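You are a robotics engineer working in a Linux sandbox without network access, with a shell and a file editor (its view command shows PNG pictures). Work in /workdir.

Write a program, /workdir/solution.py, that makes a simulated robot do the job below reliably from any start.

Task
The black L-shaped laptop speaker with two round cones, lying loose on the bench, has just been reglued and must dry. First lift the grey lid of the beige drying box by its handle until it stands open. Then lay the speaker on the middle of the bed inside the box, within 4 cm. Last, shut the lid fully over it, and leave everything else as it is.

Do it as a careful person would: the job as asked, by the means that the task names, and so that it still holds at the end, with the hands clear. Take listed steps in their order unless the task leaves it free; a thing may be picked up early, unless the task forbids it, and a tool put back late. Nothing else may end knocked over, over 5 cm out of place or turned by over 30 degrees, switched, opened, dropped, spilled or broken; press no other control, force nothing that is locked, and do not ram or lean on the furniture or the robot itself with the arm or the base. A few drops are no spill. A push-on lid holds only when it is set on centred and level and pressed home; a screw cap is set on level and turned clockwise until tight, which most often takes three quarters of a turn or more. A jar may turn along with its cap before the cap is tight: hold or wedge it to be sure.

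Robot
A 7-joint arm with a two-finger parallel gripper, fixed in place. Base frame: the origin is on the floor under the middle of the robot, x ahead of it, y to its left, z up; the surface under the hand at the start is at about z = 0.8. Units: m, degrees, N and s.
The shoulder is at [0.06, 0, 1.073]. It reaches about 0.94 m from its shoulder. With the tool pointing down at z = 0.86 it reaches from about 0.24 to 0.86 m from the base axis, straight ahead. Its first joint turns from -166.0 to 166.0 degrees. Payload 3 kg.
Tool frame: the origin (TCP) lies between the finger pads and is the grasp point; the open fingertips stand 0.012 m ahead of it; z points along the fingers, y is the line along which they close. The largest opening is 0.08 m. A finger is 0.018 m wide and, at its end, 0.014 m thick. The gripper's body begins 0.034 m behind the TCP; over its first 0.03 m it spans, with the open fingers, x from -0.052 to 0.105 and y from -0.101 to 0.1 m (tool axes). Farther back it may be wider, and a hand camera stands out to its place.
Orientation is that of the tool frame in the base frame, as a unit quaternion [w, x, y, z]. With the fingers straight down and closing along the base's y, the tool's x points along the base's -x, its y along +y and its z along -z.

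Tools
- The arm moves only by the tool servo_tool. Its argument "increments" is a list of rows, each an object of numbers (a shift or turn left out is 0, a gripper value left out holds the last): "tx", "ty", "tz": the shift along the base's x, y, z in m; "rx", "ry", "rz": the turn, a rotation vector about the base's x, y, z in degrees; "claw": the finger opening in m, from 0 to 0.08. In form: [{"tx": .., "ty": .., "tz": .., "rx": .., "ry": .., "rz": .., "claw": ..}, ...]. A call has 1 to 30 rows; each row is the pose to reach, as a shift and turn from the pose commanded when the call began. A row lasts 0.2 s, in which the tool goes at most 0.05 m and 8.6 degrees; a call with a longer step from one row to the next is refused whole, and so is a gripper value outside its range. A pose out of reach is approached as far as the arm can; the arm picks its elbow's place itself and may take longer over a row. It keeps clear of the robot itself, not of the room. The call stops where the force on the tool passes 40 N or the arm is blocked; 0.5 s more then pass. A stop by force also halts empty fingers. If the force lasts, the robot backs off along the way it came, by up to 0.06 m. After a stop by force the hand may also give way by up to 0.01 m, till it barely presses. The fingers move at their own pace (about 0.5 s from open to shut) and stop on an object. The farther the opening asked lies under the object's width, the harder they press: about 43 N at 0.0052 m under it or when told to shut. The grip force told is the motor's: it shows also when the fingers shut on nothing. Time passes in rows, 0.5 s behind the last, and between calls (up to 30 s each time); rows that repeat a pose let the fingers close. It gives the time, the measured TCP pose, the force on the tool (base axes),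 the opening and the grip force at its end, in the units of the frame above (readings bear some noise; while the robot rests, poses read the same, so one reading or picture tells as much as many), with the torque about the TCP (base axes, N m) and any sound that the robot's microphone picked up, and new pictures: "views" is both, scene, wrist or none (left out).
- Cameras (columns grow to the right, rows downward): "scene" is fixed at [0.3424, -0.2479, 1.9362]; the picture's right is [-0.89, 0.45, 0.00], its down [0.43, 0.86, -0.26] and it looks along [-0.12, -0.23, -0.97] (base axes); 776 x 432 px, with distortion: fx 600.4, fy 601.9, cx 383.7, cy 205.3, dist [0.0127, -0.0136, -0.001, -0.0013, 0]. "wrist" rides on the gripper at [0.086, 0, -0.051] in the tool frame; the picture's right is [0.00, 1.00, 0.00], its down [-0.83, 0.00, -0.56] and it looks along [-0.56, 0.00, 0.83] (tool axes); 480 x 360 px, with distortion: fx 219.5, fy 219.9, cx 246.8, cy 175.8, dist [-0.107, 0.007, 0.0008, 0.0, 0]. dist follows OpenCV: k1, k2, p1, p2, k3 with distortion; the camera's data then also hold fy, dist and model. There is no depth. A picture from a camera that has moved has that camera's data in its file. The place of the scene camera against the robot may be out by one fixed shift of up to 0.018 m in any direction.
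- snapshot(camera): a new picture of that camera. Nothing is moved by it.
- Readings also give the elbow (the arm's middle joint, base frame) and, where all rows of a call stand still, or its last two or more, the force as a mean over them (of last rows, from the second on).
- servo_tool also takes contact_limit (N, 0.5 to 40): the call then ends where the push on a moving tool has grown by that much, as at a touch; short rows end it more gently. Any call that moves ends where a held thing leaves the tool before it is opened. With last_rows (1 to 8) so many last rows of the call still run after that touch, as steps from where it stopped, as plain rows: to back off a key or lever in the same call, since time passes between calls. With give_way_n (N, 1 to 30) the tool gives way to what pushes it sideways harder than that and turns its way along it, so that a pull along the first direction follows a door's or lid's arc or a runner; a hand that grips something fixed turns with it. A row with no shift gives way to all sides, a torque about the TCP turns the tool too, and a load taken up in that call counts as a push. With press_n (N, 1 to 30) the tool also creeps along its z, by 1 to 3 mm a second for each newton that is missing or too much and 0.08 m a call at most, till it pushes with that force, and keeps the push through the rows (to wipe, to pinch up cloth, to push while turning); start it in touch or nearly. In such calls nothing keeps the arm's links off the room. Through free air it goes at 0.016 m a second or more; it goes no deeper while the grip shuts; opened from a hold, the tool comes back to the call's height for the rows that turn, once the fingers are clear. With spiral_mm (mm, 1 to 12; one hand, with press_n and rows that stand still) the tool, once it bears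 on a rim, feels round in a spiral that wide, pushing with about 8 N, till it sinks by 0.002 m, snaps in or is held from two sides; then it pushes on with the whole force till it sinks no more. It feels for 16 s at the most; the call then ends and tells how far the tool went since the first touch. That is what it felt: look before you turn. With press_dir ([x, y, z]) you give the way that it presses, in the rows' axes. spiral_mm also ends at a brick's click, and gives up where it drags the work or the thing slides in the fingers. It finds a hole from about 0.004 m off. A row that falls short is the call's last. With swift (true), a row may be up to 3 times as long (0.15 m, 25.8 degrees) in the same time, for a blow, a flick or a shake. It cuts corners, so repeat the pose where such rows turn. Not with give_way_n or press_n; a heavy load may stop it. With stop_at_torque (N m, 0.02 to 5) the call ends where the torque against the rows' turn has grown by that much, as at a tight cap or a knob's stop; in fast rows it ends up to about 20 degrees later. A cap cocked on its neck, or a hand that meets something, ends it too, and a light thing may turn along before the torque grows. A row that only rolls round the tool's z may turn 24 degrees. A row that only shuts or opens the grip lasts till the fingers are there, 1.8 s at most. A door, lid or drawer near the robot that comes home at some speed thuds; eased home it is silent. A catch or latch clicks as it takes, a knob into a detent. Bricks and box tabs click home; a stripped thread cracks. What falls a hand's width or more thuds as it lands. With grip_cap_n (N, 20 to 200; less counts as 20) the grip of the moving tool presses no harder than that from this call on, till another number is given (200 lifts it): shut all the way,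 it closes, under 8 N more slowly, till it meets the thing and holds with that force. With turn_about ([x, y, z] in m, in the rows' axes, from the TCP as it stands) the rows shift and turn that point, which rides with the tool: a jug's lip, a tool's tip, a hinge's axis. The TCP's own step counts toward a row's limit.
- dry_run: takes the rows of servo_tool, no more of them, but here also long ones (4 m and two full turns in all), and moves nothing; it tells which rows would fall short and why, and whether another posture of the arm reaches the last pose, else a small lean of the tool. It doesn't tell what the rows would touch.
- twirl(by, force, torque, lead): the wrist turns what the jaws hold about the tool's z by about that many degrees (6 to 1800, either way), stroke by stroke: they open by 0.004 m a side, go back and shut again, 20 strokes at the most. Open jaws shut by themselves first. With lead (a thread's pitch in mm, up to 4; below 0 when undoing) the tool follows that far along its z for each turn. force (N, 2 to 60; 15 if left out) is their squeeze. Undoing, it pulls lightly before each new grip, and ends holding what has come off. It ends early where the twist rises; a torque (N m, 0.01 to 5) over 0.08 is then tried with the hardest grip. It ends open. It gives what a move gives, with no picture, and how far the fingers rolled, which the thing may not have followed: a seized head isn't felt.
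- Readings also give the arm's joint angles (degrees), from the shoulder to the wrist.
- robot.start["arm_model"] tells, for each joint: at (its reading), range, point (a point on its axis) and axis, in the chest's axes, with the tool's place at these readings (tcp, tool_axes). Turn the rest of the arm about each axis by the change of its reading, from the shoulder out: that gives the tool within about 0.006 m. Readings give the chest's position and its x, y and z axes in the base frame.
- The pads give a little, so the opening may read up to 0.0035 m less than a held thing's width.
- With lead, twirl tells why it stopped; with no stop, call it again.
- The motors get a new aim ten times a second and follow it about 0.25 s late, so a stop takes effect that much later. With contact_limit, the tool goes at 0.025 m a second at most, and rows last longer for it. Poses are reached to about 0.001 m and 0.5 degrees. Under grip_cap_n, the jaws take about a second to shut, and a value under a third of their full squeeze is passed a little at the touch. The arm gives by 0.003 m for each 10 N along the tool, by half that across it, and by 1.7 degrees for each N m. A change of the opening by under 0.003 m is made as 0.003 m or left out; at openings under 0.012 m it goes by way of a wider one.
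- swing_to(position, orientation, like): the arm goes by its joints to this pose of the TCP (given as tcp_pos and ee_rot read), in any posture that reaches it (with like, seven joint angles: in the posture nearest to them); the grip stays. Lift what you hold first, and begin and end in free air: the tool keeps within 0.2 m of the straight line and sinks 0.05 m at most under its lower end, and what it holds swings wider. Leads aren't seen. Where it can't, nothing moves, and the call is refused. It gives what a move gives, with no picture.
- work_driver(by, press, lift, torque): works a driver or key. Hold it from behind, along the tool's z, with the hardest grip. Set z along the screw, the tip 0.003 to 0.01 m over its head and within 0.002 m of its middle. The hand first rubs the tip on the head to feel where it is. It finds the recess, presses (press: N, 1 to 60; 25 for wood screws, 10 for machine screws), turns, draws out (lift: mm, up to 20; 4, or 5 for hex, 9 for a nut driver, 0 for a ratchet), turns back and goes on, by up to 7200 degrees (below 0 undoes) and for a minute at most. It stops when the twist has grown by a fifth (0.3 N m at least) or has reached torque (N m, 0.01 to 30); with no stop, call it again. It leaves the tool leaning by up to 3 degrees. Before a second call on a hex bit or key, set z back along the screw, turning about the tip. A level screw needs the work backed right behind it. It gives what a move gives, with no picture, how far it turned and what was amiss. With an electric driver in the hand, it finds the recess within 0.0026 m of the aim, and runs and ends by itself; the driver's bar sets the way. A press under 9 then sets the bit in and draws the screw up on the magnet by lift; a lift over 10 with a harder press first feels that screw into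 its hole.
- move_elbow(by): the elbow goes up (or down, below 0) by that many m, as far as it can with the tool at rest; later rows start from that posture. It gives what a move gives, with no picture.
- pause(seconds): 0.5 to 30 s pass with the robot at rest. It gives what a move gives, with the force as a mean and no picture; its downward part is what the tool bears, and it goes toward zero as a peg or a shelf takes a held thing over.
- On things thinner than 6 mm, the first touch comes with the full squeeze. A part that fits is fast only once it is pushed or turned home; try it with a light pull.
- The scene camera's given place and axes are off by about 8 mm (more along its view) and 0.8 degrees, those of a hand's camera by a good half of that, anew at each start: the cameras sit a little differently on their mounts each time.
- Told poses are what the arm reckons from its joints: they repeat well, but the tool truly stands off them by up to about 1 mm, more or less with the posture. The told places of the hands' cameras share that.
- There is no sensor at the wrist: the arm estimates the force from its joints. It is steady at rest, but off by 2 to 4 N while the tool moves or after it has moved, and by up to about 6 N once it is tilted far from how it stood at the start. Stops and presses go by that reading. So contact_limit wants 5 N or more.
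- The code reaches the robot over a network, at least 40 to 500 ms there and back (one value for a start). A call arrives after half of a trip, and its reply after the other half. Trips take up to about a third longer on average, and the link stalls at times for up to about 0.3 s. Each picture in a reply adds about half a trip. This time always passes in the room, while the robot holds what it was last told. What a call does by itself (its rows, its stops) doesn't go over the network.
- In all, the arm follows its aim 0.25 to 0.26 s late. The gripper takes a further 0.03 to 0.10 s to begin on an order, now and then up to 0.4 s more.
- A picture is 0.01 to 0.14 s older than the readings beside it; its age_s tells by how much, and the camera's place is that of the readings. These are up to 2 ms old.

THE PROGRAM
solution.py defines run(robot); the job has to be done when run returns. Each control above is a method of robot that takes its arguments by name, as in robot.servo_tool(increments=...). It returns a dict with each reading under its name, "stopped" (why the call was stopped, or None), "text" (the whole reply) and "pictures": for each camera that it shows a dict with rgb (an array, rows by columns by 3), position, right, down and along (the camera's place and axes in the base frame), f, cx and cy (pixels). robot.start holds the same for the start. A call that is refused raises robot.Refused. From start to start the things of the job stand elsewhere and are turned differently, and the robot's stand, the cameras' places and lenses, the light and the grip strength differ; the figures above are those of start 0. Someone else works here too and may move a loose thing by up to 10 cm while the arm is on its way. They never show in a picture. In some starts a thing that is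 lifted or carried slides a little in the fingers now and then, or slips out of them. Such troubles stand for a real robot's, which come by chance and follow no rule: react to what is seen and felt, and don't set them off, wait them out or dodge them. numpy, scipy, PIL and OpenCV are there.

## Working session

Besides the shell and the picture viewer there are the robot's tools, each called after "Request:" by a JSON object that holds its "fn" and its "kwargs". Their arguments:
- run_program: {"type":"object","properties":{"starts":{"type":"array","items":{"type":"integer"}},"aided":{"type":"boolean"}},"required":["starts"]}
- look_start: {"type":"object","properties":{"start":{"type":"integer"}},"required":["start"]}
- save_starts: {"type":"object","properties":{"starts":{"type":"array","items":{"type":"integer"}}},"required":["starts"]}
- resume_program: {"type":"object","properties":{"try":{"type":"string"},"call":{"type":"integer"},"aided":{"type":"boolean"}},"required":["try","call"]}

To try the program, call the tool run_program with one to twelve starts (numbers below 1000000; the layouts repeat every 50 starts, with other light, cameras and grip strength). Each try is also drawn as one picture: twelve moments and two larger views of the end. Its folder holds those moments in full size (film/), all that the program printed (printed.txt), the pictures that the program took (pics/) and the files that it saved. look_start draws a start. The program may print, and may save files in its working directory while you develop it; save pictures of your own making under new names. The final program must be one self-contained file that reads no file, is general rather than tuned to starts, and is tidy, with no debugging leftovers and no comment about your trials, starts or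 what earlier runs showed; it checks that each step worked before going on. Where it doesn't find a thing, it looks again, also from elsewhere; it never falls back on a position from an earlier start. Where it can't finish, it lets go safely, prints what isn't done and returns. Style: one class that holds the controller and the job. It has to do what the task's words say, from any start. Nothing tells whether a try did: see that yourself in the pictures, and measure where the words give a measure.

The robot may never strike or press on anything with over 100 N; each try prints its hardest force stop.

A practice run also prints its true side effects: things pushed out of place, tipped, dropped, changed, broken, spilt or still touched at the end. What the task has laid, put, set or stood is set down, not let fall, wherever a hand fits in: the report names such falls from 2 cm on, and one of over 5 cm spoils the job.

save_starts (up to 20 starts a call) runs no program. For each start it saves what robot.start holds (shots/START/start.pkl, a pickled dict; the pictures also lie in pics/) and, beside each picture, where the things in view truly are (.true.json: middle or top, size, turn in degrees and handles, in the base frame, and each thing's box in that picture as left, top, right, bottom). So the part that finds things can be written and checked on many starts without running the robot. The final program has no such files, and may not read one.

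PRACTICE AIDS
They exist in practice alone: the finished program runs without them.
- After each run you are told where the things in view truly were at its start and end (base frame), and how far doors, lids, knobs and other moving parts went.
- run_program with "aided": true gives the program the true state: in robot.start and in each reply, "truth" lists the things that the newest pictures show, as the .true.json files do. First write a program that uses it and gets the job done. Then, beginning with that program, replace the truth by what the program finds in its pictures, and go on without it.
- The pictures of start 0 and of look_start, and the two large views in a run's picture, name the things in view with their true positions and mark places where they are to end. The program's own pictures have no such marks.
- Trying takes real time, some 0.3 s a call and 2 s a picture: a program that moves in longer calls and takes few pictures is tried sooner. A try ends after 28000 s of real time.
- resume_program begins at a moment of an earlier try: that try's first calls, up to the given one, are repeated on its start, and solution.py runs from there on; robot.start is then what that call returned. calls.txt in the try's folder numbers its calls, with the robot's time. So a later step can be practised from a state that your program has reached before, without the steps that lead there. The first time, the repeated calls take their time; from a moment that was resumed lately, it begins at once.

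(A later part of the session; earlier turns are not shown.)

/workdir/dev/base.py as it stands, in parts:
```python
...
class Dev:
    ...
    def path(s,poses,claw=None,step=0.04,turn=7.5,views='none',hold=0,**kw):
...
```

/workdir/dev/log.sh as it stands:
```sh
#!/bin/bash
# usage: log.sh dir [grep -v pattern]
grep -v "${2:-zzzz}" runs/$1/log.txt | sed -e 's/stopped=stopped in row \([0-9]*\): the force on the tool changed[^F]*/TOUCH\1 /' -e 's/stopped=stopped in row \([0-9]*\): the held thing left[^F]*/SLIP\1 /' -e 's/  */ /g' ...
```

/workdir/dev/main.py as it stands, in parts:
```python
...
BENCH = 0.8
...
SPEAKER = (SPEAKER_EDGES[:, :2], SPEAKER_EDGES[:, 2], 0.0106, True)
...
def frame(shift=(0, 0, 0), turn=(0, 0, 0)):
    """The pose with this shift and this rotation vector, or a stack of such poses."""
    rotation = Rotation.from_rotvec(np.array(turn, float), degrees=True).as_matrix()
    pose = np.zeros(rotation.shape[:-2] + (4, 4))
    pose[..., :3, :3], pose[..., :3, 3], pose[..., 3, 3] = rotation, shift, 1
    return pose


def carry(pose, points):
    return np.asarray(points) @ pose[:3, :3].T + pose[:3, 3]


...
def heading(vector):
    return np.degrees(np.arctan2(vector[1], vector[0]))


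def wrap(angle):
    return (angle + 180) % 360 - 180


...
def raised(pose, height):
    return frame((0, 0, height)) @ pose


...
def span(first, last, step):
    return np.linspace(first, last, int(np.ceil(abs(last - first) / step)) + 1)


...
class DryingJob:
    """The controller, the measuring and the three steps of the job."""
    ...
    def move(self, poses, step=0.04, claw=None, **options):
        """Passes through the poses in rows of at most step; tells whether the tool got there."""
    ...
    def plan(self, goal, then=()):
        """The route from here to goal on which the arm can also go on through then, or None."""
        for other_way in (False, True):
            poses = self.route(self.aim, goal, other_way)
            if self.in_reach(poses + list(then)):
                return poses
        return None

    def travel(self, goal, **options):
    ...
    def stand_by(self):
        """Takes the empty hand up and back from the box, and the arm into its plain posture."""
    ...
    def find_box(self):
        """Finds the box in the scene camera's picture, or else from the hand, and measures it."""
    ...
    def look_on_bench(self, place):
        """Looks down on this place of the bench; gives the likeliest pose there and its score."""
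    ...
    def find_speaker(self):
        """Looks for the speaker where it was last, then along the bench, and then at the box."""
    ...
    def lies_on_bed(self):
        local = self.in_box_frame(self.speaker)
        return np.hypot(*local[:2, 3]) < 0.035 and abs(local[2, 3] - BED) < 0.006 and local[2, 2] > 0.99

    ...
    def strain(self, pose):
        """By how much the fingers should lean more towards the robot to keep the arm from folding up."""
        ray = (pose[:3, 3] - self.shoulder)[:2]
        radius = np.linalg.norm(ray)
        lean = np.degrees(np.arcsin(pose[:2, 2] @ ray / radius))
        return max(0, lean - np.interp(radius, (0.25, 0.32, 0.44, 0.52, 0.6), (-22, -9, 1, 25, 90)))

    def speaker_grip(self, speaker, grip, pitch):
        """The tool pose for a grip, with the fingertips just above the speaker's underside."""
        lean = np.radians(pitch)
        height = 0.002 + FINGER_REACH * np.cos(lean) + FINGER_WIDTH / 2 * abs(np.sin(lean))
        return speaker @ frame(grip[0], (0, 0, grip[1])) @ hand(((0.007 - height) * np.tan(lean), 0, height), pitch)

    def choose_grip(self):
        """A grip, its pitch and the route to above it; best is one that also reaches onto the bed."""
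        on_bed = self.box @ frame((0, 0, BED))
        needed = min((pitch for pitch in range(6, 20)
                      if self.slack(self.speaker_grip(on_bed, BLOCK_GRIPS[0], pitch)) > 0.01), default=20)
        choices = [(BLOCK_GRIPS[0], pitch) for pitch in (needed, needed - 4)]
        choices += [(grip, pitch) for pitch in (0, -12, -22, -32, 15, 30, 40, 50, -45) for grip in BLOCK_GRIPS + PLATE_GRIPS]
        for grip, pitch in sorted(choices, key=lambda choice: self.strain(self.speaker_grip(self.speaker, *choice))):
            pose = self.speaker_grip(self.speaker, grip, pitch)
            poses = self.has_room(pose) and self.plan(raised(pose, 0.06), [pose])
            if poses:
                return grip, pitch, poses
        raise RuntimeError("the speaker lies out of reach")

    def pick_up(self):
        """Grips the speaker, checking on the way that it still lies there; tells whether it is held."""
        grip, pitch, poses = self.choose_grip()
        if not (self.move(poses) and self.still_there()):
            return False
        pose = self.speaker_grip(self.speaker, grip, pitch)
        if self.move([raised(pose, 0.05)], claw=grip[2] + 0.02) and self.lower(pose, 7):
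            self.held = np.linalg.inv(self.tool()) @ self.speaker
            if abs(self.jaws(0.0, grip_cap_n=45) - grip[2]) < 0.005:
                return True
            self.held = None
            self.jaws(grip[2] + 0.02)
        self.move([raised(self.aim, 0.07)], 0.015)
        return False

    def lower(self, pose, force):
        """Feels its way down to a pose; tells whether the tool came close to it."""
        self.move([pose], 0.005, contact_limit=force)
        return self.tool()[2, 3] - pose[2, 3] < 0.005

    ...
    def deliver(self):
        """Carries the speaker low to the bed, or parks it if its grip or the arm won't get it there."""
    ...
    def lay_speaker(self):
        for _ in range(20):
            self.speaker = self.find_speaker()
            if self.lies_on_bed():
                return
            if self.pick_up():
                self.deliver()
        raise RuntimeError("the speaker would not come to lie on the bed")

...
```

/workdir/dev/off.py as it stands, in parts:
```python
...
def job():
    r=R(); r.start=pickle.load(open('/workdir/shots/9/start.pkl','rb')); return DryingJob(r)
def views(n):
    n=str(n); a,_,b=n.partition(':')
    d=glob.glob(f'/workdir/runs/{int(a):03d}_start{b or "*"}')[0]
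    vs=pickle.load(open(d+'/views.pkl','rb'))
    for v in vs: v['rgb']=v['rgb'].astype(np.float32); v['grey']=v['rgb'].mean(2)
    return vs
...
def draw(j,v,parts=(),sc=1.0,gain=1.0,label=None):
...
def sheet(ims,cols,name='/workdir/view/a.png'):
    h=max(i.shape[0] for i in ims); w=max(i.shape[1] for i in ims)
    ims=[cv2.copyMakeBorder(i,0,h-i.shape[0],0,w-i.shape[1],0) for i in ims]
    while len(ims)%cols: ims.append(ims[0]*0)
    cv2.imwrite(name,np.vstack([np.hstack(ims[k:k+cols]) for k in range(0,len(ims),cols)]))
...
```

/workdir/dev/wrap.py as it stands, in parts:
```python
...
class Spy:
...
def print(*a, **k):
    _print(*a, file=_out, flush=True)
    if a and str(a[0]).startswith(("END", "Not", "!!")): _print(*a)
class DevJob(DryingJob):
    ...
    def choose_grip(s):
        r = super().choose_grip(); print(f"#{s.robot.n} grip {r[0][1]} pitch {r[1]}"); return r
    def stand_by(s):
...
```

```bash
cd /workdir && for s in 61 64 66; do echo "== $s"; dev/log.sh 015_start$s "lid True\|look_on_box\|<genexpr>\|still_there" | cut -c1-190 ; done; for s in 63 65 67 68 70 71 72 74 75; do echo "== $s"; dev/log.sh 015_start$s | grep "ONBOX\|SLIP\|TOUCH\|stopped" | cut -c1-130; done
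```

```text
== 61
#10 survey True coarse err [-15. -20. 0.] [0. 0. 0.] fine err [ 0.5 -0.3 0. ] [ 0. 0. -0.1] mount [-0.0003 0.0026 -0.002 0.1397 -0.3662 -0.2217]
#36 stand_by [-5.3, 32.0, 15.5, 91.9, -17.9, 36.4, -71.1] -> [1.6, -33.6, 17.3, 157.3, 5.1, 34.1, -75.8]
#39 t=74.3 FOUND at [-0.535 0.06 0. ] [-0. 0. 76.] err [ 0.4 -1.1 0.6] [0.1 0.2 1. ] 0
#40 grip -93.2 pitch -12
#47 still_held 0.91 at [-0.534 0.06 0.023] chg [ 0. -0.1 -1.3] [-0.2 -0.1 0. ] err [ 0.3 -1.6 -0.4] [-0.3 0. 0.8] 0
#47 PARK from 0.534 q=[-20.7, 8.0, 42.5, 151.0, 4.1, 32.5, 35.9]
 #49 servo_tool t=90.0 SLIP8 F=[-1.0, 0.2, 0.2] p=[0.5434, 0.0996, 0.8417] q=[-19.4, 18.2, 27.9, 136.3, 6.6, 31.3, 68.8]
 #49 move short: err [ 46.5 -65.6 10.3] [ 5.9 0.1 -25.7] q=[-19.4, 18.2, 27.9, 136.3, 6.6, 31.3, 68.8]
#49 set_down (0.803,) open 0.0 q=[-19.4, 18.2, 27.9, 136.3, 6.6, 31.3, 68.8]
#52 stand_by [-21.0, 8.0, 29.9, 135.7, 12.0, 41.4, 66.4] -> [-17.7, -23.5, 27.3, 140.0, 24.4, 66.9, 63.5]
#55 t=98.5 FOUND at [-0.418 0.056 0.001] [-0. -0. 37.] err [ 0.2 -1.7 -1.1] [-0.1 -0.2 0.5] 1
#56 grip 86.8 pitch 0
#63 still_held 0.41 at [-0.418 0.058 0.026] chg [ 0.8 2.3 -0.1] [ 1.1 -0.6 -0.4] err [ 0.5 0.9 -0.9] [ 1.1 -1.9 1.2] 1
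#63 PARK from 0.417 q=[-18.8, 14.2, 31.2, 144.3, -16.9, 23.3, -96.1]
#65 set_down (0.803,) open 0.0272 q=[-15.6, 23.4, 19.9, 127.4, -14.6, 31.2, -71.4]
#69 stand_by [-17.5, 17.4, 22.4, 127.7, -10.6, 36.5, -74.2] -> [-11.1, -25.0, 25.8, 142.1, 12.5, 61.1, -80.2]
#72 t=125.6 FOUND at [-0.279 0. 0.001] [ 0. -0. -1.] err [ 0. -1. -1.] [ 0.2 -0.3 0.7] 0
#73 grip -6.8 pitch 6
#81 stand_by [-14.0, 15.2, 28.1, 133.3, -18.6, 29.0, 36.8] -> [-13.1, -28.9, 28.8, 145.9, 14.2, 55.1, 13.5]
#84 t=143.9 FOUND at [-0.242 -0.009 -0. ] [-0. -1. 13.] err [ 0.8 -1.5 -1.9] [-0.4 -0.8 0.4] 0
#85 grip -6.8 pitch 6
 #91 servo_tool t=156.1 SLIP4 F=[0.0, -1.0, -0.9] p=[0.6125, 0.1228, 0.8401] q=[-10.3, 24.6, 21.3, 127.7, -22.2, 24.4, 21.7]
 #91 move short: err [-0.1 0. 0.2] [-0.1 0.1 -0. ] q=[-10.3, 24.6, 21.3, 127.7, -22.2, 24.4, 21.7]
#91 set_down () open 0.0 q=[-10.3, 24.6, 21.3, 127.7, -22.2, 24.4, 21.7]
#94 stand_by [-14.1, 15.5, 26.3, 128.3, -13.9, 32.2, 15.7] -> [-9.9, -28.6, 25.6, 146.6, 13.8, 53.9, -0.7]
#97 t=163.7 FOUND at [-0.247 -0.01 0.001] [ 0. -0. 12.] err [ 0.6 -1.4 -0.9] [-0. -0.4 0.2] 0
#98 grip -6.8 pitch 6
#105 still_held 0.76 at [-0.248 -0.01 0.025] chg [-1.1 0. -0.1] [ 0.4 1.4 -0.1] err [-0.7 -1.3 -0.6] [0.6 0.5 0.3] 0
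#108 still_held 0.76 at [-0.19 0. 0.026] chg [-0.5 0.2 0.2] [-0. 0.6 0.1] err [-1.5 -1.1 0.1] [0.1 0.5 0.1] 1
#111 still_held 0.57 at [-0.002 0.001 0.077] chg [-2.2 1. 1.6] [ 0.3 -0.1 0.2] err [-3.1 0.9 1.8] [ 0.3 -0.1 1.1] 1
#113 set_down (0.8360000000000001,) open 0.0373 q=[2.0, 60.1, 15.0, 54.6, -17.9, 59.5, 22.2]
 #114 servo_tool t=186.3 TOUCH10 F=[-0.7, -0.3, 1.5] p=[0.8606, 0.1359, 0.8514] q=[2.4, 63.3, 14.3, 54.4, -18.0, 56.5, 22.4]
 #114 move short: err [-0.4 0.2 -4.6] [ 0.1 -0.1 -0.1] q=[2.4, 63.3, 14.3, 54.4, -18.0, 56.5, 22.4]
#125 ONBOX 0.56 at [ 0.004 -0.001 0.036] [ 0. -1. 1.] err [ 0.8 -1.7 -0.1] [ 0.2 -1.1 0.4] 0 true [0.003 0.001 0.036]
#125 t=200.7 FOUND at [ 0.004 -0.001 0.036] [ 0. -1. 1.] err [ 0.8 -1.7 -0.1] [ 0.2 -1.1 0.4] 0
END t 241.8 calls 147
== 64
#10 survey True coarse err [ 0. -5.1 0. ] [0. 0. 0.] fine err [0.6 0.8 0. ] [ 0. 0. -0.1] mount [-0.0025 0.0034 -0.0055 -0.1688 -0.2092 0.5549]
#36 stand_by [-14.0, 33.8, 26.3, 91.5, -26.9, 37.9, -65.9] -> [-8.0, -35.8, 27.8, 157.0, 16.1, 35.0, -83.3]
#39 t=80.7 FOUND at [-0.499 0.097 0.001] [ -0. -0. -46.] err [-0.5 0.8 0.8] [-0.1 -0. 0.7] 0
#40 grip 86.8 pitch -12
 #46 servo_tool t=94.2 SLIP4 F=[-0.1, 0.7, 0.4] p=[0.3366, 0.1678, 0.8414] q=[-35.3, -7.3, 70.4, 161.9, 10.7, 33.0, -15.7]
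 #46 move short: err [-0.3 -0.3 0.4] [ 0. -0.2 -0.1] q=[-35.3, -7.3, 70.4, 161.9, 10.7, 33.0, -15.7]
#46 set_down () open 0.0 q=[-35.3, -7.3, 70.4, 161.9, 10.7, 33.0, -15.7]
#50 stand_by [-18.5, -25.7, 55.2, 160.0, 25.1, 50.8, -27.4] -> [-23.1, -28.0, 37.0, 141.4, 18.2, 63.0, 2.3]
#53 t=104.5 FOUND at [-0.502 0.094 -0. ] [ -0. 0. -46.] err [0.1 0.3 0. ] [-0.2 0. 0. ] 0
#54 grip 86.8 pitch -12
#61 still_held 0.64 at [-0.503 0.094 0.026] chg [-0.4 -0.5 0.5] [-0.3 0.2 -0.2] err [-0.8 -0.2 0.2] [0.2 0.2 0.8] 0
#61 PARK from 0.503 q=[-19.4, -4.9, 53.0, 162.9, 4.9, 31.8, -12.1]
#63 set_down (0.803,) open 0.0275 q=[-29.5, 28.9, 37.4, 123.0, -43.7, 44.3, -47.3]
#68 stand_by [-33.4, 23.3, 42.3, 123.7, -38.1, 47.7, -51.9] -> [-23.4, -28.1, 37.2, 141.5, 18.6, 62.7, 1.8]
#71 t=135.8 FOUND at [-0.279 0.001 0.001] [-0. -0. -0.] err [ 0.4 0.2 -1.1] [-0.1 -0.1 0.7] 0
#72 grip -6.8 pitch 6
#79 still_held 0.80 at [-0.28 0.001 0.026] chg [-0.1 0. 0. ] [ 0.3 1.1 -0.3] err [ 0.8 0.2 -1.1] [0. 0.3 0.5] 0
 #81 servo_tool t=152.4 SLIP6 F=[-0.4, 0.4, 0.8] p=[0.6677, 0.1377, 0.8399] q=[-13.3, 33.2, 26.2, 114.7, -30.8, 31.7, 38.7]
 #81 move short: err [-0.1 -0.1 -0.6] [ 0.1 0.1 -0. ] q=[-13.3, 33.2, 26.2, 114.7, -30.8, 31.7, 38.7]
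#81 set_down () open 0.0 q=[-13.3, 33.2, 26.2, 114.7, -30.8, 31.7, 38.7]
#84 stand_by [-16.5, 25.2, 30.7, 115.4, -23.9, 38.2, 33.9] -> [-16.3, -30.5, 32.3, 146.5, 16.7, 54.3, 8.7]
#87 t=161.0 FOUND at [-0.209 0.001 0.001] [0. 0. 1.] err [ 0.9 1.3 -2.3] [ 0.3 0.2 -0.3] 3
#88 grip -6.8 pitch 6
#91 stand_by [-12.6, 26.2, 26.3, 118.6, -23.0, 34.1, 35.5] -> [-12.5, -28.8, 28.4, 145.8, 14.1, 55.2, 11.9]
#94 t=171.8 FOUND at [-0.207 -0.057 0.001] [ 1. -0. 6.] err [ 1.3 -0. -3. ] [ 0.9 -0.4 -0.6] 3
#95 grip -6.8 pitch 6
#102 still_held 0.57 at [-0.208 -0.057 0.027] chg [-0.3 -0.2 -0.7] [-0.1 -1.6 0.1] err [ 0.3 0.3 -1.3] [ 1.7 -0.5 0.9] 3
 #104 servo_tool t=188.1 SLIP5 F=[0.7, 1.5, 1.0] p=[0.592, 0.1389, 0.8423] q=[-6.5, 22.5, 19.9, 129.3, -19.6, 26.9, 33.8]
 #104 move short: err [76. -6.4 -6.4] [-0. 0.2 -0.3] q=[-6.5, 22.5, 19.9, 129.3, -19.6, 26.9, 33.8]
#104 set_down () open 0.0 q=[-6.5, 22.5, 19.9, 129.3, -19.6, 26.9, 33.8]
#107 stand_by [-9.4, 13.3, 24.0, 129.5, -11.8, 35.1, 28.2] -> [-6.4, -26.3, 22.5, 144.7, 10.0, 56.4, 13.8]
#110 t=196.4 FOUND at [-0.251 -0.024 0.001] [ 0. -1. 2.] err [ 1.4 0.1 -0.8] [ 0. -0.8 0.6] 0
#111 grip -6.8 pitch 6
#118 still_held 0.78 at [-0.251 -0.024 0.025] chg [ 0.9 0.2 -0.2] [ 0.2 -0.4 -0. ] err [ 1.8 -1.1 -0.7] [ 0.4 -1.3 0.5] 0
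 #120 servo_tool t=212.4 SLIP4 F=[-0.3, -0.2, 1.9] p=[0.6189, 0.1387, 0.8398] q=[-1.3, 25.0, 14.5, 124.9, -18.6, 26.8, 32.7]
 #120 move short: err [48.2 -3.7 -4.3] [0.1 0.1 0.1] q=[-1.3, 25.0, 14.5, 124.9, -18.6, 26.8, 32.7]
#120 set_down () open 0.0 q=[-1.3, 25.0, 14.5, 124.9, -18.6, 26.8, 32.7]
#123 stand_by [-3.5, 16.3, 17.7, 125.4, -12.8, 34.6, 28.4] -> [-1.1, -26.4, 18.0, 145.8, 6.5, 54.4, 16.7]
#126 t=220.8 FOUND at [-0.267 -0.011 0. ] [0. 0. 0.] err [ 0.8 0.4 -1.4] [0. 0. 0.3] 0
#127 grip -6.8 pitch 6
 #133 servo_tool t=234.3 SLIP4 F=[0.4, -0.1, 0.1] p=[0.5915, 0.1285, 0.8401] q=[3.7, 20.9, 9.1, 131.6, -14.8, 22.7, 31.9]
 #133 move short: err [-0.1 0.5 -0. ] [ 0.1 -0.1 -0.2] q=[3.7, 20.9, 9.1, 131.6, -14.8, 22.7, 31.9]
#133 set_down () open 0.0 q=[3.7, 20.9, 9.1, 131.6, -14.8, 22.7, 31.9]
#136 stand_by [1.9, 11.8, 11.8, 131.7, -9.5, 31.4, 27.7] -> [4.8, -26.0, 12.4, 146.3, 3.1, 53.6, 21.0]
#139 t=242.8 FOUND at [-0.273 -0.009 0.001] [ 0. -0. -2.] err [ 0.8 0. -0.9] [ 0.1 -0.2 0.1] 0
#140 grip -6.8 pitch 6
#147 still_held 0.78 at [-0.274 -0.009 0.026] chg [-0.9 0.4 0.6] [ 0.3 1.2 -0.3] err [-0.6 0.6 0.2] [0.3 0.5 0.7] 0
 #149 servo_tool t=259.4 SLIP6 F=[0.5, 0.9, 0.8] p=[0.6692, 0.1376, 0.8388] q=[7.9, 30.1, 4.9, 115.8, -10.4, 27.9, 25.8]
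 #149 move short: err [-0.6 0. -0.1] [ 0.1 -0. 0.2] q=[7.9, 30.1, 4.9, 115.8, -10.4, 27.9, 25.8]
#149 set_down () open 0.0 q=[7.9, 30.1, 4.9, 115.8, -10.4, 27.9, 25.8]
#152 stand_by [7.0, 22.2, 6.2, 116.0, -8.3, 35.5, 24.0] -> [9.3, -26.2, 8.3, 147.1, 0.8, 52.3, 21.3]
#155 t=268.2 FOUND at [-0.198 -0.001 0.001] [0. 1. 1.] err [ 0.9 0.5 -2. ] [ 0.1 0.9 -0.2] 3
#156 grip -6.8 pitch 6
#163 still_held 0.66 at [-0.197 -0. 0.026] chg [0.2 0.7 0.2] [0.3 0.8 0.1] err [ 1.3 -0.1 -1.1] [0.8 1.9 0.7] 3
 #165 servo_tool t=284.1 SLIP4 F=[0.5, 0.2, 1.0] p=[0.5811, 0.1379, 0.8389] q=[14.7, 19.8, -0.1, 133.8, -7.1, 20.2, 26.7]
 #165 move short: err [85.5 -7.9 -9.7] [ 0. -0.1 0.4] q=[14.7, 19.8, -0.1, 133.8, -7.1, 20.2, 26.7]
#165 set_down () open 0.0 q=[14.7, 19.8, -0.1, 133.8, -7.1, 20.2, 26.7]
#168 stand_by [14.1, 10.4, 0.9, 133.8, -5.3, 29.7, 24.9] -> [15.3, -25.6, 2.4, 146.7, -2.2, 52.8, 24.3]
#171 t=292.5 FOUND at [-0.216 0. 0.001] [ 0. -1. 0.] err [ 1.2 0.7 -2.9] [ 0.2 -0.8 0.3] 0
#172 grip -6.8 pitch 6
 #178 servo_tool t=305.7 SLIP4 F=[0.6, -0.7, 1.5] p=[0.6403, 0.1394, 0.8403] q=[17.7, 26.4, -3.9, 121.9, -0.7, 25.3, 21.4]
 #178 move short: err [ 0.6 0.1 -0.2] [-0.2 -0.1 0.3] q=[17.7, 26.4, -3.9, 121.9, -0.7, 25.3, 21.4]
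#178 set_down () open 0.0 q=[17.7, 26.4, -3.9, 121.9, -0.7, 25.3, 21.4]
#181 stand_by [18.0, 18.1, -4.3, 122.1, -1.3, 33.4, 21.5] -> [19.7, -25.8, -1.9, 146.8, -4.2, 52.7, 26.8]
#184 t=314.2 FOUND at [-0.222 0.002 0.001] [ 0. -1. -1.] err [ 1.1 0.3 -2.4] [ 0.2 -0.7 0.6] 0
#185 grip -6.8 pitch 6
#192 still_held 0.78 at [-0.225 0.003 0.027] chg [-1.7 0.6 0.9] [ 0.3 1.1 -0.4] err [-1.3 0.8 -0.2] [0.2 0.6 1.2] 1
 #194 servo_tool t=330.1 SLIP4 F=[-0.2, -0.3, 0.0] p=[0.5978, 0.1376, 0.8381] q=[22.7, 21.9, -7.7, 130.8, 0.0, 20.8, 20.6]
 #194 move short: err [70.9 -5.7 -8.3] [-0.1 -0.1 0.4] q=[22.7, 21.9, -7.7, 130.8, 0.0, 20.8, 20.6]
#194 set_down () open 0.0 q=[22.7, 21.9, -7.7, 130.8, 0.0, 20.8, 20.6]
#197 stand_by [23.4, 12.7, -8.7, 131.1, -1.8, 29.6, 21.5] -> [24.1, -26.0, -5.9, 147.1, -7.4, 52.4, 27.8]
#200 t=338.3 FOUND at [-0.241 0.001 0.001] [ 0. -1. -2.] err [ 0.5 0.1 -1.3] [ 0.1 -0.9 0.2] 2
#201 grip -6.8 pitch 6
#208 still_held 0.81 at [-0.243 0.001 0.026] chg [-1.2 0.6 0.2] [-0.1 1.3 -0.3] err [-1. 0.7 -0.4] [ 0.3 -0.8 0.2] 2
#211 still_held 0.78 at [-0.193 0.002 0.026] chg [-2.6 1.4 1.3] [0.2 0.7 0.4] err [-3.1 2.2 0.6] [0.2 0.4 1.4] 1
#214 still_held 0.65 at [-0.001 0. 0.077] chg [-0.8 0.3 1.4] [ 0.5 0.4 -0.1] err [-4.2 1.9 1.9] [0.4 0.2 0.8] 2
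#216 set_down (0.8360000000000001,) open 0.0378 q=[15.2, 59.9, -9.5, 54.5, 6.5, 58.3, 13.2]
 #217 servo_tool t=364.3 TOUCH10 F=[1.5, 0.0, 2.9] p=[0.8631, 0.136, 0.8502] q=[15.0, 63.4, -9.1, 53.6, 6.6, 55.5, 13.3]
 #217 move short: err [-1.9 0.1 -4.9] [ 0. -0. 0.1] q=[15.0, 63.4, -9.1, 53.6, 6.6, 55.5, 13.3]
 #218 servo_tool t=365.7 stopped=None F=[1.4, 0.3, 9.1] p=[0.8627, 0.1359, 0.85] q=[14.9, 63.1, -8.9, 54.3, 6.7, 54.9, 13.1]
#229 ONBOX 0.58 at [ 0.006 -0.002 0.035] [-0. -2. 1.] err [ 1.4 0.1 -0.5] [-0.1 -1.7 0.2] 0 true [ 0.004 -0.002 0.036]
#229 t=382.3 FOUND at [ 0.006 -0.002 0.035] [-0. -2. 1.] err [ 1.4 0.1 -0.5] [-0.1 -1.7 0.2] 0
END t 425.3 calls 251
== 66
#10 survey True coarse err [-4.9 -5. 0. ] [0. 0. 0.] fine err [0.4 1.4 0. ] [ 0. 0. -0.] mount [ 0.0011 -0.0004 0.0029 -0.2293 0.0169 0.0609]
#36 stand_by [-2.3, 31.3, 12.1, 92.4, -15.4, 35.7, -72.1] -> [4.6, -33.1, 14.4, 157.3, 1.7, 33.9, -72.8]
#39 t=74.2 FOUND at [-0.473 0.06 -0. ] [ 1. -0. 176.] err [ 0.3 -0.6 0.2] [-0.1 -0.4 0.6] 0
#40 grip -6.8 pitch 6
#47 still_held 0.91 at [-0.473 0.059 0.026] chg [ 0. 1.3 -0.2] [-0.1 0.8 0.4] err [ 0.3 0.5 -1.1] [-0.2 0.1 0.1] 0
#50 still_held 0.87 at [-0.19 0.001 0.026] chg [-0.3 1.1 0.6] [0.1 0.1 0.2] err [-0.7 3.1 -1. ] [-0.2 0.2 0.7] 0
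#53 still_held 0.63 at [ 0. -0. 0.075] chg [-0. -0.2 -1. ] [ 0.4 4.8 -0.4] err [-2.3 3.5 -0.9] [0.5 4.6 0.4] 4
#55 set_down (0.8360000000000001,) open 0.0373 q=[15.8, 54.8, -8.9, 64.6, 5.6, 49.6, 13.2]
 #56 servo_tool t=103.8 stopped=stopped in row 10: the force on the tool passed its limit at 40 N (the readings are from after the stop); the commanded pose is now the measured one F=[0.1, 1
 #56 move short: err [-1.2 -0.3 -2.7] [ 0.1 0.1 -0. ] q=[15.5, 58.6, -8.5, 63.7, 5.8, 46.8, 13.3]
#67 ONBOX 0.54 at [ 0.003 -0.003 0.035] [ 1. -1. 2.] err [ 0.6 0.6 -0.2] [ 0.7 -1.5 1.1] 0 true [ 0.002 -0.003 0.036]
#67 t=117.8 FOUND at [ 0.003 -0.003 0.035] [ 1. -1. 2.] err [ 0.6 0.6 -0.2] [ 0.7 -1.5 1.1] 0
END t 156.6 calls 89
== 63
 #75 servo_tool t=126.2 stopped=None F=[-3.4, -1.8, 5.9] p=[0.7742, -0.4432, 0.8505] q=[-42.4, 68.6, 23.4, 49.2, -33.2, 52.2, 32.3
#86 ONBOX 0.55 at [ 0.005 -0.004 0.036] [ 0. -1. 2.] err [ 0.5 -1.7 -0.1] [ 0.5 -1.1 0.5] 0 true [ 0.004 -0.002 0.036]
== 65
 #73 servo_tool t=138.3 TOUCH10 F=[-0.6, -0.7, 1.4] p=[0.8588, 0.2334, 0.8518] q=[10.0, 66.4, 14.2, 49.9, -21.9, 53.7, 31.3]
#84 ONBOX 0.57 at [ 0.001 -0.003 0.036] [ 1. -2. 2.] err [ 1.5 -1.2 0.8] [ 0.5 -1.7 0.5] 0 true [-0. -0.002 0.036]
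== 67
 #66 servo_tool t=114.8 SLIP4 F=[1.1, 1.4, 1.5] p=[0.631, 0.1364, 0.8388] q=[10.4, 25.4, 2.9, 123.9, -7.2, 24.4, 24.0]
#100 ONBOX 0.55 at [ 0. -0. 0.036] [ 0. -0. 3.] err [ 0.4 -1.7 0.4] [ 0.3 -0.5 0.6] 0 true [0. 0.001 0.036]
== 68
 #84 servo_tool t=154.5 TOUCH10 F=[0.1, -1.5, 1.6] p=[0.8599, -0.0653, 0.8501] q=[-11.9, 59.2, 11.9, 62.3, -13.7, 51.0, 6.4]
#95 ONBOX 0.59 at [ 0.003 -0.004 0.036] [ 0. -2. 1.] err [ 0.2 -0.1 0.2] [ 0.3 -2. 0.3] 0 true [ 0.003 -0.003 0.036]
== 70
 #49 servo_tool t=99.3 SLIP11 F=[0.4, 1.4, 1.7] p=[0.4623, -0.396, 0.8409] q=[-79.5, 28.2, 32.2, 124.2, -4.1, 32.3, 91.2]
#84 ONBOX 0.55 at [ 0.005 -0.002 0.035] [ 0. -2. 2.] err [ 1.4 -0.3 -0.6] [ 0. -1.7 0.6] 0 true [ 0.003 -0.002 0.036]
== 71
 #74 servo_tool t=120.2 TOUCH10 F=[-0.2, 2.7, 1.4] p=[0.8619, 0.0859, 0.8497] q=[-6.9, 63.2, 23.8, 57.6, -28.0, 56.2, 23.6]
#85 ONBOX 0.60 at [ 0.004 -0.002 0.036] [0. 0. 1.] err [ 0.7 -0.8 0.3] [0.1 0.4 0.5] 0 true [ 0.003 -0.001 0.036]
== 72
 #73 servo_tool t=124.7 TOUCH10 F=[-0.1, 3.5, 1.8] p=[0.8583, 0.0863, 0.8499] q=[-0.1, 60.5, 11.0, 59.2, -12.8, 54.3, 16.0]
#84 ONBOX 0.59 at [ 0.001 -0.001 0.036] [ 0. -1. 3.] err [-0. -1.3 -0.1] [ 0.2 -1.1 0.6] 0 true [0.001 0.001 0.036]
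== 74
#84 ONBOX 0.56 at [ 0.001 -0.003 0.036] [-0. -0. 2.] err [-1.3 -2.7 0.5] [-0. -0.4 0.2] 0 true [0.002 0. 0.036]
 #89 servo_tool t=145.3 stopped=None F=[4.0, 0.1, 8.2] p=[0.9231, 0.1184, 0.9442] q=[-11.3, 59.4, 25.3, 65.9, -81.0, 15.0, -25.2]
== 75
 #50 servo_tool t=91.4 SLIP21 F=[-1.3, 0.9, -1.5] p=[0.4697, -0.3451, 0.8397] q=[-82.6, 25.3, 37.5, 134.1, -49.1, 19.9, -132.2]
#85 ONBOX 0.60 at [ 0.001 -0.002 0.035] [ 0. -2. 2.] err [-0. -0.3 -0.2] [ 0.3 -1.6 0.2] 0 true [ 0.001 -0.002 0.036]
```

```bash
cd /workdir && grep -h "#5[3-8]" runs/015_start66/log.txt | cut -c1-420; grep -h "TOUCH\|force on the tool changed" runs/015_start6[45]/log.txt | cut -c1-330 | head; sed -n 50,62p runs/015_start66/calls.txt
```

```text
#53 still_held 0.63 at [ 0.    -0.     0.075] chg [-0.  -0.2 -1. ] [ 0.4  4.8 -0.4] err [-2.3  3.5 -0.9] [0.5 4.6 0.4] 4
#55 set_down (0.8360000000000001,) open 0.0373 q=[15.8, 54.8, -8.9, 64.6, 5.6, 49.6, 13.2]
   #56 servo_tool t=103.8 stopped=stopped in row 10: the force on the tool passed its limit at 40 N (the readings are from after the stop); the commanded pose is now the measured one F=[0.1, 1.3, -1.2] p=[0.8572, 0.1354, 0.8501] q=[15.5, 58.6, -8.5, 63.7, 5.8, 46.8, 13.3]
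   #56 move short: err [-1.2 -0.3 -2.7] [ 0.1  0.1 -0. ] q=[15.5, 58.6, -8.5, 63.7, 5.8, 46.8, 13.3]
   #217 servo_tool t=364.3 stopped=stopped in row 10: the force on the tool changed by as much as was asked; the commanded pose now lies on the row's line, as far along as the tool got F=[1.5, 0.0, 2.9] p=[0.8631, 0.136, 0.8502] q=[15.0, 63.4, -9.1, 53.6, 6.6, 55.5, 13.3]
   #73 servo_tool t=138.3 stopped=stopped in row 10: the force on the tool changed by as much as was asked; the commanded pose now lies on the row's line, as far along as the tool got F=[-0.6, -0.7, 1.4] p=[0.8588, 0.2334, 0.8518] q=[10.0, 66.4, 14.2, 49.9, -21.9, 53.7, 31.3]
50 96.3 s snapshot
51 96.7 s dry_run
52 99.4 s servo_tool
53 99.5 s snapshot
54 99.9 s dry_run
55 101.2 s servo_tool
56 103.8 s servo_tool
57 105.3 s servo_tool
58 107.1 s servo_tool
59 107.3 s dry_run
60 110.5 s servo_tool
61 110.7 s snapshot
62 110.9 s dry_run
```

```bash
cd /workdir && python - <<'E'
import sys; sys.path.insert(0,'dev')
from off import *
j=job(); vs=views('15:66'); sel=[v for v in vs if v['n'] in (47,50,53)]
ims=[]
for v in sel:
    j.mount=v['mount']; ims.append(draw(j,v,[(SPEAKER,v['tool']@v['held'])],1.2,1.3)); print(v['n'],v['truth']['left-channel speaker'], np.linalg.inv(v['box'])@v['tool'])
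sheet(ims,3)
E
```

```text
47 {'name': 'left-channel speaker', 'centre': [0.408, 0.181, 0.832], 'size': [0.188, 0.072, 0.011], 'yaw': 86.0, 'tilt': 0, 'foot_top_z': [0.827, 0.838]} [[ 0.9742 -0.1933 -0.1163 -0.4517]
 [-0.1921 -0.9811  0.0214  0.0415]
 [-0.1183  0.0015 -0.993   0.0405]
 [ 0.      0.      0.      1.    ]]
50 {'name': 'left-channel speaker', 'centre': [0.691, 0.119, 0.832], 'size': [0.188, 0.072, 0.011], 'yaw': -88.0, 'tilt': 0, 'foot_top_z': [0.826, 0.838]} [[-0.9895  0.084   0.1175 -0.2131]
 [ 0.0833  0.9965 -0.0109  0.0146]
 [-0.118  -0.001  -0.993   0.0399]
 [ 0.      0.      0.      1.    ]]
53 {'name': 'left-channel speaker', 'centre': [0.883, 0.118, 0.881], 'size': [0.188, 0.072, 0.011], 'yaw': -89.0, 'tilt': 4, 'foot_top_z': [0.872, 0.889]} [[-0.9873  0.0995  0.1236 -0.0225]
 [ 0.0995  0.995  -0.0062  0.0145]
 [-0.1236  0.0062 -0.9923  0.0899]
 [ 0.      0.      0.      1.    ]]
```

View /workdir/view/a.png

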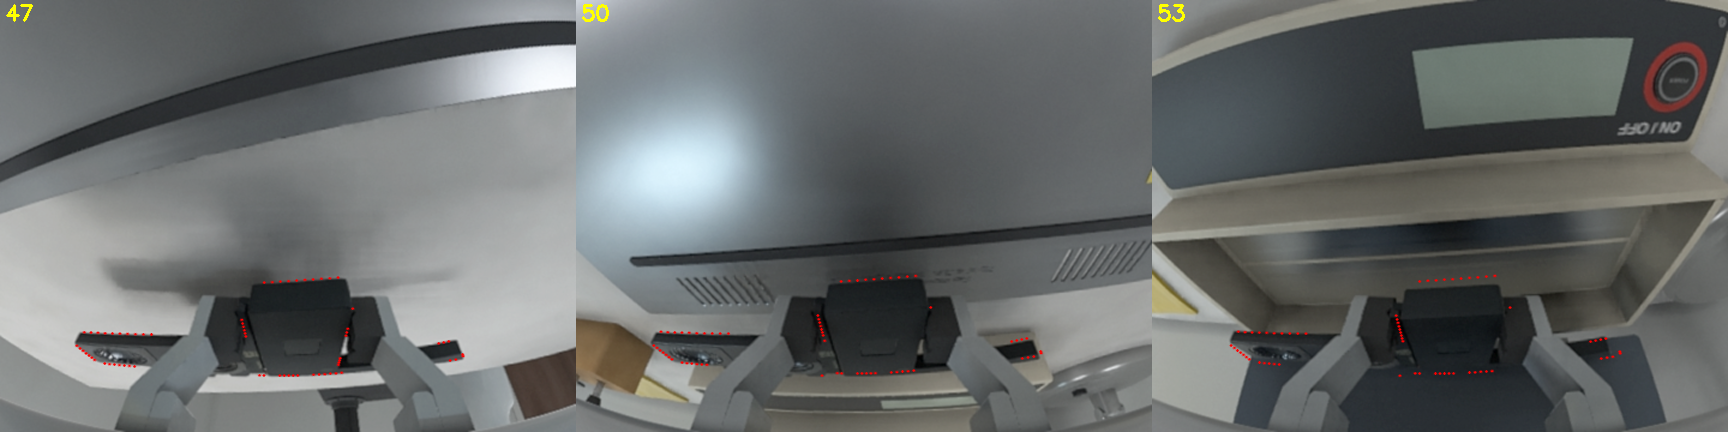

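```bash
cd /workdir && python - <<'E'
import sys; sys.path.insert(0,'dev')
from off import *
for r in ('15:61','13:23'):
    vs=views(r); last=None
    for v in vs:
        c=v['truth'].get('bottom cover'); s=v['truth'].get('left-channel speaker')
        if c and (last is None or c['centre']!=last): print(r,v['n'],c, s and (s['centre'],s['yaw'])); last=c['centre']
E
sed -n 72,86p runs/015_start61/calls.txt; grep "^#7[0-9]\|#8[0-4]" runs/015_start61/log.txt | cut -c1-200; python dev/off.py 15:61 55 58 63 72 75 84
```

```text
15:61 0 {'name': 'bottom cover', 'centre': [0.601, 0.15, 0.802], 'size': [0.362, 0.239, 0.003], 'yaw': -88.0, 'tilt': 0, 'foot_top_z': [0.8, 0.803]} ([0.345, 0.18, 0.805], -15.0)
15:61 63 {'name': 'bottom cover', 'centre': [0.608, 0.151, 0.802], 'size': [0.362, 0.239, 0.003], 'yaw': -87.0, 'tilt': 0, 'foot_top_z': [0.8, 0.803]} ([0.463, 0.177, 0.832], -55.0)
15:61 84 {'name': 'bottom cover', 'centre': [0.609, 0.151, 0.802], 'size': [0.362, 0.239, 0.003], 'yaw': -87.0, 'tilt': 0, 'foot_top_z': [0.8, 0.803]} ([0.638, 0.112, 0.807], -77.0)
13:23 4 {'name': 'bottom cover', 'centre': [0.2, -0.601, 0.802], 'size': [0.362, 0.239, 0.003], 'yaw': -178.0, 'tilt': 0, 'foot_top_z': [0.8, 0.803]} ([0.019, -0.295, 0.805], 113.0)
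13:23 89 {'name': 'bottom cover', 'centre': [0.202, -0.602, 0.802], 'size': [0.362, 0.239, 0.003], 'yaw': -178.0, 'tilt': 0, 'foot_top_z': [0.8, 0.803]} ([0.169, -0.736, 0.885], 171.0)
13:23 140 {'name': 'bottom cover', 'centre': [0.208, -0.602, 0.802], 'size': [0.362, 0.239, 0.003], 'yaw': -178.0, 'tilt': 0, 'foot_top_z': [0.8, 0.803]} ([0.174, -0.6, 0.807], -179.0)
72 125.8 s snapshot
73 128.2 s dry_run
74 129.8 s servo_tool
75 130.0 s snapshot
76 131.9 s servo_tool
77 134.7 s servo_tool
78 136.4 s servo_tool
79 137.9 s servo_tool
80 139.8 s servo_tool
81 141.9 s servo_tool
82 142.1 s dry_run
83 143.9 s servo_tool
84 144.1 s snapshot
85 146.3 s dry_run
86 148.0 s servo_tool
#72 <genexpr> 0.72 at [-0.279  0.     0.001] chg [ 1.1 -2.3  0.7] [ 0.2 -0.3 -1.3] err [ 0. -1. -1.] [ 0.2 -0.3  0.7] 0
#72 <genexpr> 0.15 at [-0.04  -0.069  0.   ] chg [-0.3  2.8  0.1] [0.4 2.6 1.1] err [241.3 -62.   -1.6] [ -4.    0.8 177.1] 0
#72 <genexpr> -0.04 at [-0.185  0.313 -0.001] chg [ 5.2 -2.6 -0.7] [ 0.7 -0.2  3.7] err [ 82.9 314.5  -2.4] [  0.5   1.  167.7] 0
#72 t=125.6 FOUND at [-0.279  0.     0.001] [ 0. -0. -1.] err [ 0. -1. -1.] [ 0.2 -0.3  0.7] 0
#73 grip -6.8 pitch 6
#75 still_there 0.69 at [-0.279  0.     0.002] chg [-0.2 -0.1  0.9] [0.  0.3 0.1] err [-0.2 -1.1 -0. ] [0.2 0.  0.8] 0
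#81 stand_by [-14.0, 15.2, 28.1, 133.3, -18.6, 29.0, 36.8] -> [-13.1, -28.9, 28.8, 145.9, 14.2, 55.1, 13.5]
#84 <genexpr> 0.67 at [-0.242 -0.009 -0.   ] chg [ 0.3 -3.5 -0.2] [-0.4 -0.8 -4.6] err [ 0.8 -1.5 -1.9] [-0.4 -0.8  0.4] 0
#84 <genexpr> 0.15 at [-0.041 -0.067  0.001] chg [-1.6  4.   0.7] [-0.1  1.9  0.8] err [ 183.4 -103.1   -1. ] [ -2.7   0.2 161.8] 0
#84 <genexpr> -0.11 at [-0.175  0.313 -0.   ] chg [ 3.9 -2.6 -0.1] [0.5 0.3 2.4] err [138.8 296.6  -1.8] [ -0.2   0.7 157.4] 0
#84 t=143.9 FOUND at [-0.242 -0.009 -0.   ] [-0. -1. 13.] err [ 0.8 -1.5 -1.9] [-0.4 -0.8  0.4] 0
```

View /workdir/view/a.png

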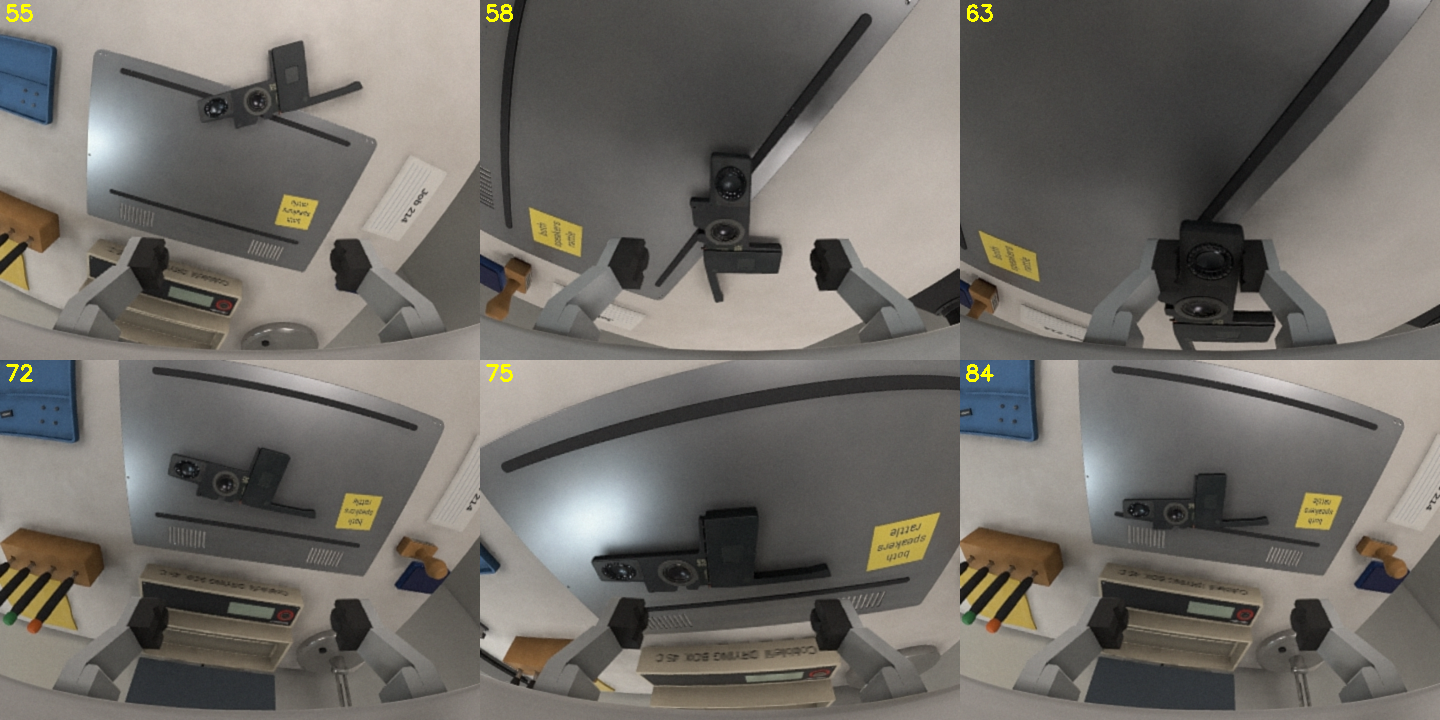

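```bash
cd /workdir && python - <<'E'
p='/workdir/dev/main.py'; s=open(p).read()
def rep(a,b,n=1):
    global s
    assert s.count(a)==n,(a,s.count(a)); s=s.replace(a,b)
rep('''        """Feels its way down to a pose; tells whether the tool came close to it."""
        self.move([pose], 0.005, contact_limit=force)
''','''        """Feels its way down to a pose, slowly at the end; tells whether the tool came close to it."""
        heights = span(min(0.012, self.aim[2, 3] - pose[2, 3]), 0, 0.002)
        self.move([raised(pose, height) for height in heights], 0.005, contact_limit=force)
''')
rep('''        """A grip, its pitch and the route to above it; best is one that also reaches onto the bed."""
''','''        """A grip, its pitch and the route to above it, or None; best is one that also reaches the bed."""
''')
rep('''        raise RuntimeError("the speaker lies out of reach")
''','''        return None
''')
rep('''        grip, pitch, poses = self.choose_grip()
''','''        choice = self.choose_grip()
        if choice is None:
            self.stand_by()
            return False
        grip, pitch, poses = choice
''')
rep('''        for _ in range(20):
            self.speaker = self.find_speaker()
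            if self.lies_on_bed():
                return
            if self.pick_up():
                self.deliver()
''','''        """Looks, grips and carries, over again until the speaker is seen to lie on the bed."""
        misses = 0
        for _ in range(40):
            self.speaker = self.find_speaker()
            if self.lies_on_bed():
                return
            misses = 0 if self.pick_up() else misses + 1
            if misses == 0:
                self.deliver()
            elif misses == 8:
                raise RuntimeError("the speaker could not be gripped")
''')
open(p,'w').write(s)
p='/workdir/dev/wrap.py'; s=open(p).read()
rep('''print(f"#{s.robot.n} grip {r[0][1]} pitch {r[1]}")''','''print(f"#{s.robot.n} grip {r and r[0][1]} pitch {r and r[1]}")''')
open(p,'w').write(s)
E
cat dev/main.py dev/wrap.py > solution.py; cat >> solution.py <<'E'
def run(robot):
    job = DevJob(Spy(robot)); job.drops = []
    job.find_box()
    ahead = heading(job.box[:3, 3] - job.shoulder)
    for r, sw in ((0.16, 0), (0.19, 20), (0.22, -30), (0.22, 50), (0.5, 0), (0.47, 20)):
        job.stand_by()
        base = frame((*job.shoulder[:2], BENCH), (0, 0, ahead + sw))
        place = carry(base, (r, 0, 0))
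        print("LOOK", r, sw, job.look_on_bench(place)[0] is not None, job.state["joint angles"])
        for yaw in range(0, 360, 30):
            job.speaker = base @ frame((r, 0, 0), (0, 0, yaw)); c = DryingJob.choose_grip(job)
            print("R", r, sw, yaw, c and (c[0][1], c[1], round(job.strain(job.speaker_grip(job.speaker, c[0], c[1])), 1)), job.robot.n)
    print("END")
E
```

```text
(no output)
```

Request:
{"fn": "run_program", "kwargs": {"starts": [72], "aided": true}}

```text
start 72: the program ran to its end; ended at 104 s after 263 calls; force stops 0; side effects: none; picture: runs/016_start72/film.png
truly, at the start (base frame, m): glue drying box lid middle [0.878, 0.07, 0.866], turned to -0.0 degrees (shut 0.0, open 100.0); left-channel speaker middle [0.322, -0.117, 0.805], turned 0.0 degrees; glue drying box bed top [0.88, 0.07, 0.836], turned -90.0 degrees; index card middle [0.54, 0.365, 0.801], turned 0.0 degrees; fault note middle [0.61, 0.22, 0.802], turned -82.0 degrees; bottom cover middle [0.601, 0.1, 0.802], turned -88.0 degrees
truly, at the end (base frame, m): glue drying box lid middle [0.878, 0.07, 0.866], turned to -0.0 degrees (shut 0.0, open 100.0); left-channel speaker middle [0.322, -0.117, 0.805], turned 0.0 degrees; glue drying box bed top [0.88, 0.07, 0.836], turned -90.0 degrees; fault note middle [0.61, 0.22, 0.802], turned -82.0 degrees; bottom cover middle [0.601, 0.1, 0.802], turned -88.0 degrees; rubber stamp middle [0.645, 0.335, 0.833], turned -90.0 degrees; index card middle [0.54, 0.365, 0.801], turned 0.0 degrees; ink pad middle [0.7, 0.395, 0.805], turned -90.0 degrees; glue drying box power key middle [0.795, 0.173, 0.836], slid to -0.0 (shut 0.0, open 0.002); desk lamp middle [0.836, 0.34, 1.028],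 turned -90.0 degrees; glue drying box middle [0.85, 0.07, 0.831], turned -90.0 degrees; desk lamp switch middle [0.908, 0.293, 0.822], slid to -0.0 (shut 0.0, open 0.002)
truly, parts that move: glue drying box lid turns from 0 (shut) to 100 (open) degrees: -0 at the start, -0 to -0 on the way, -0 at the end; right-hand fan wheel turns from 0 (shut) to 360 (open) degrees: -0 at the start, -0 to -0 on the way, -0 at the end; glue drying box power key slides from 0 (shut) to 2 (open) mm: -0 at the start, -0 to -0 on the way, -0 at the end; desk lamp switch slides from 0 (shut) to 2 (open) mm: -0 at the start, -0 to -0 on the way, -0 at the end
END
```

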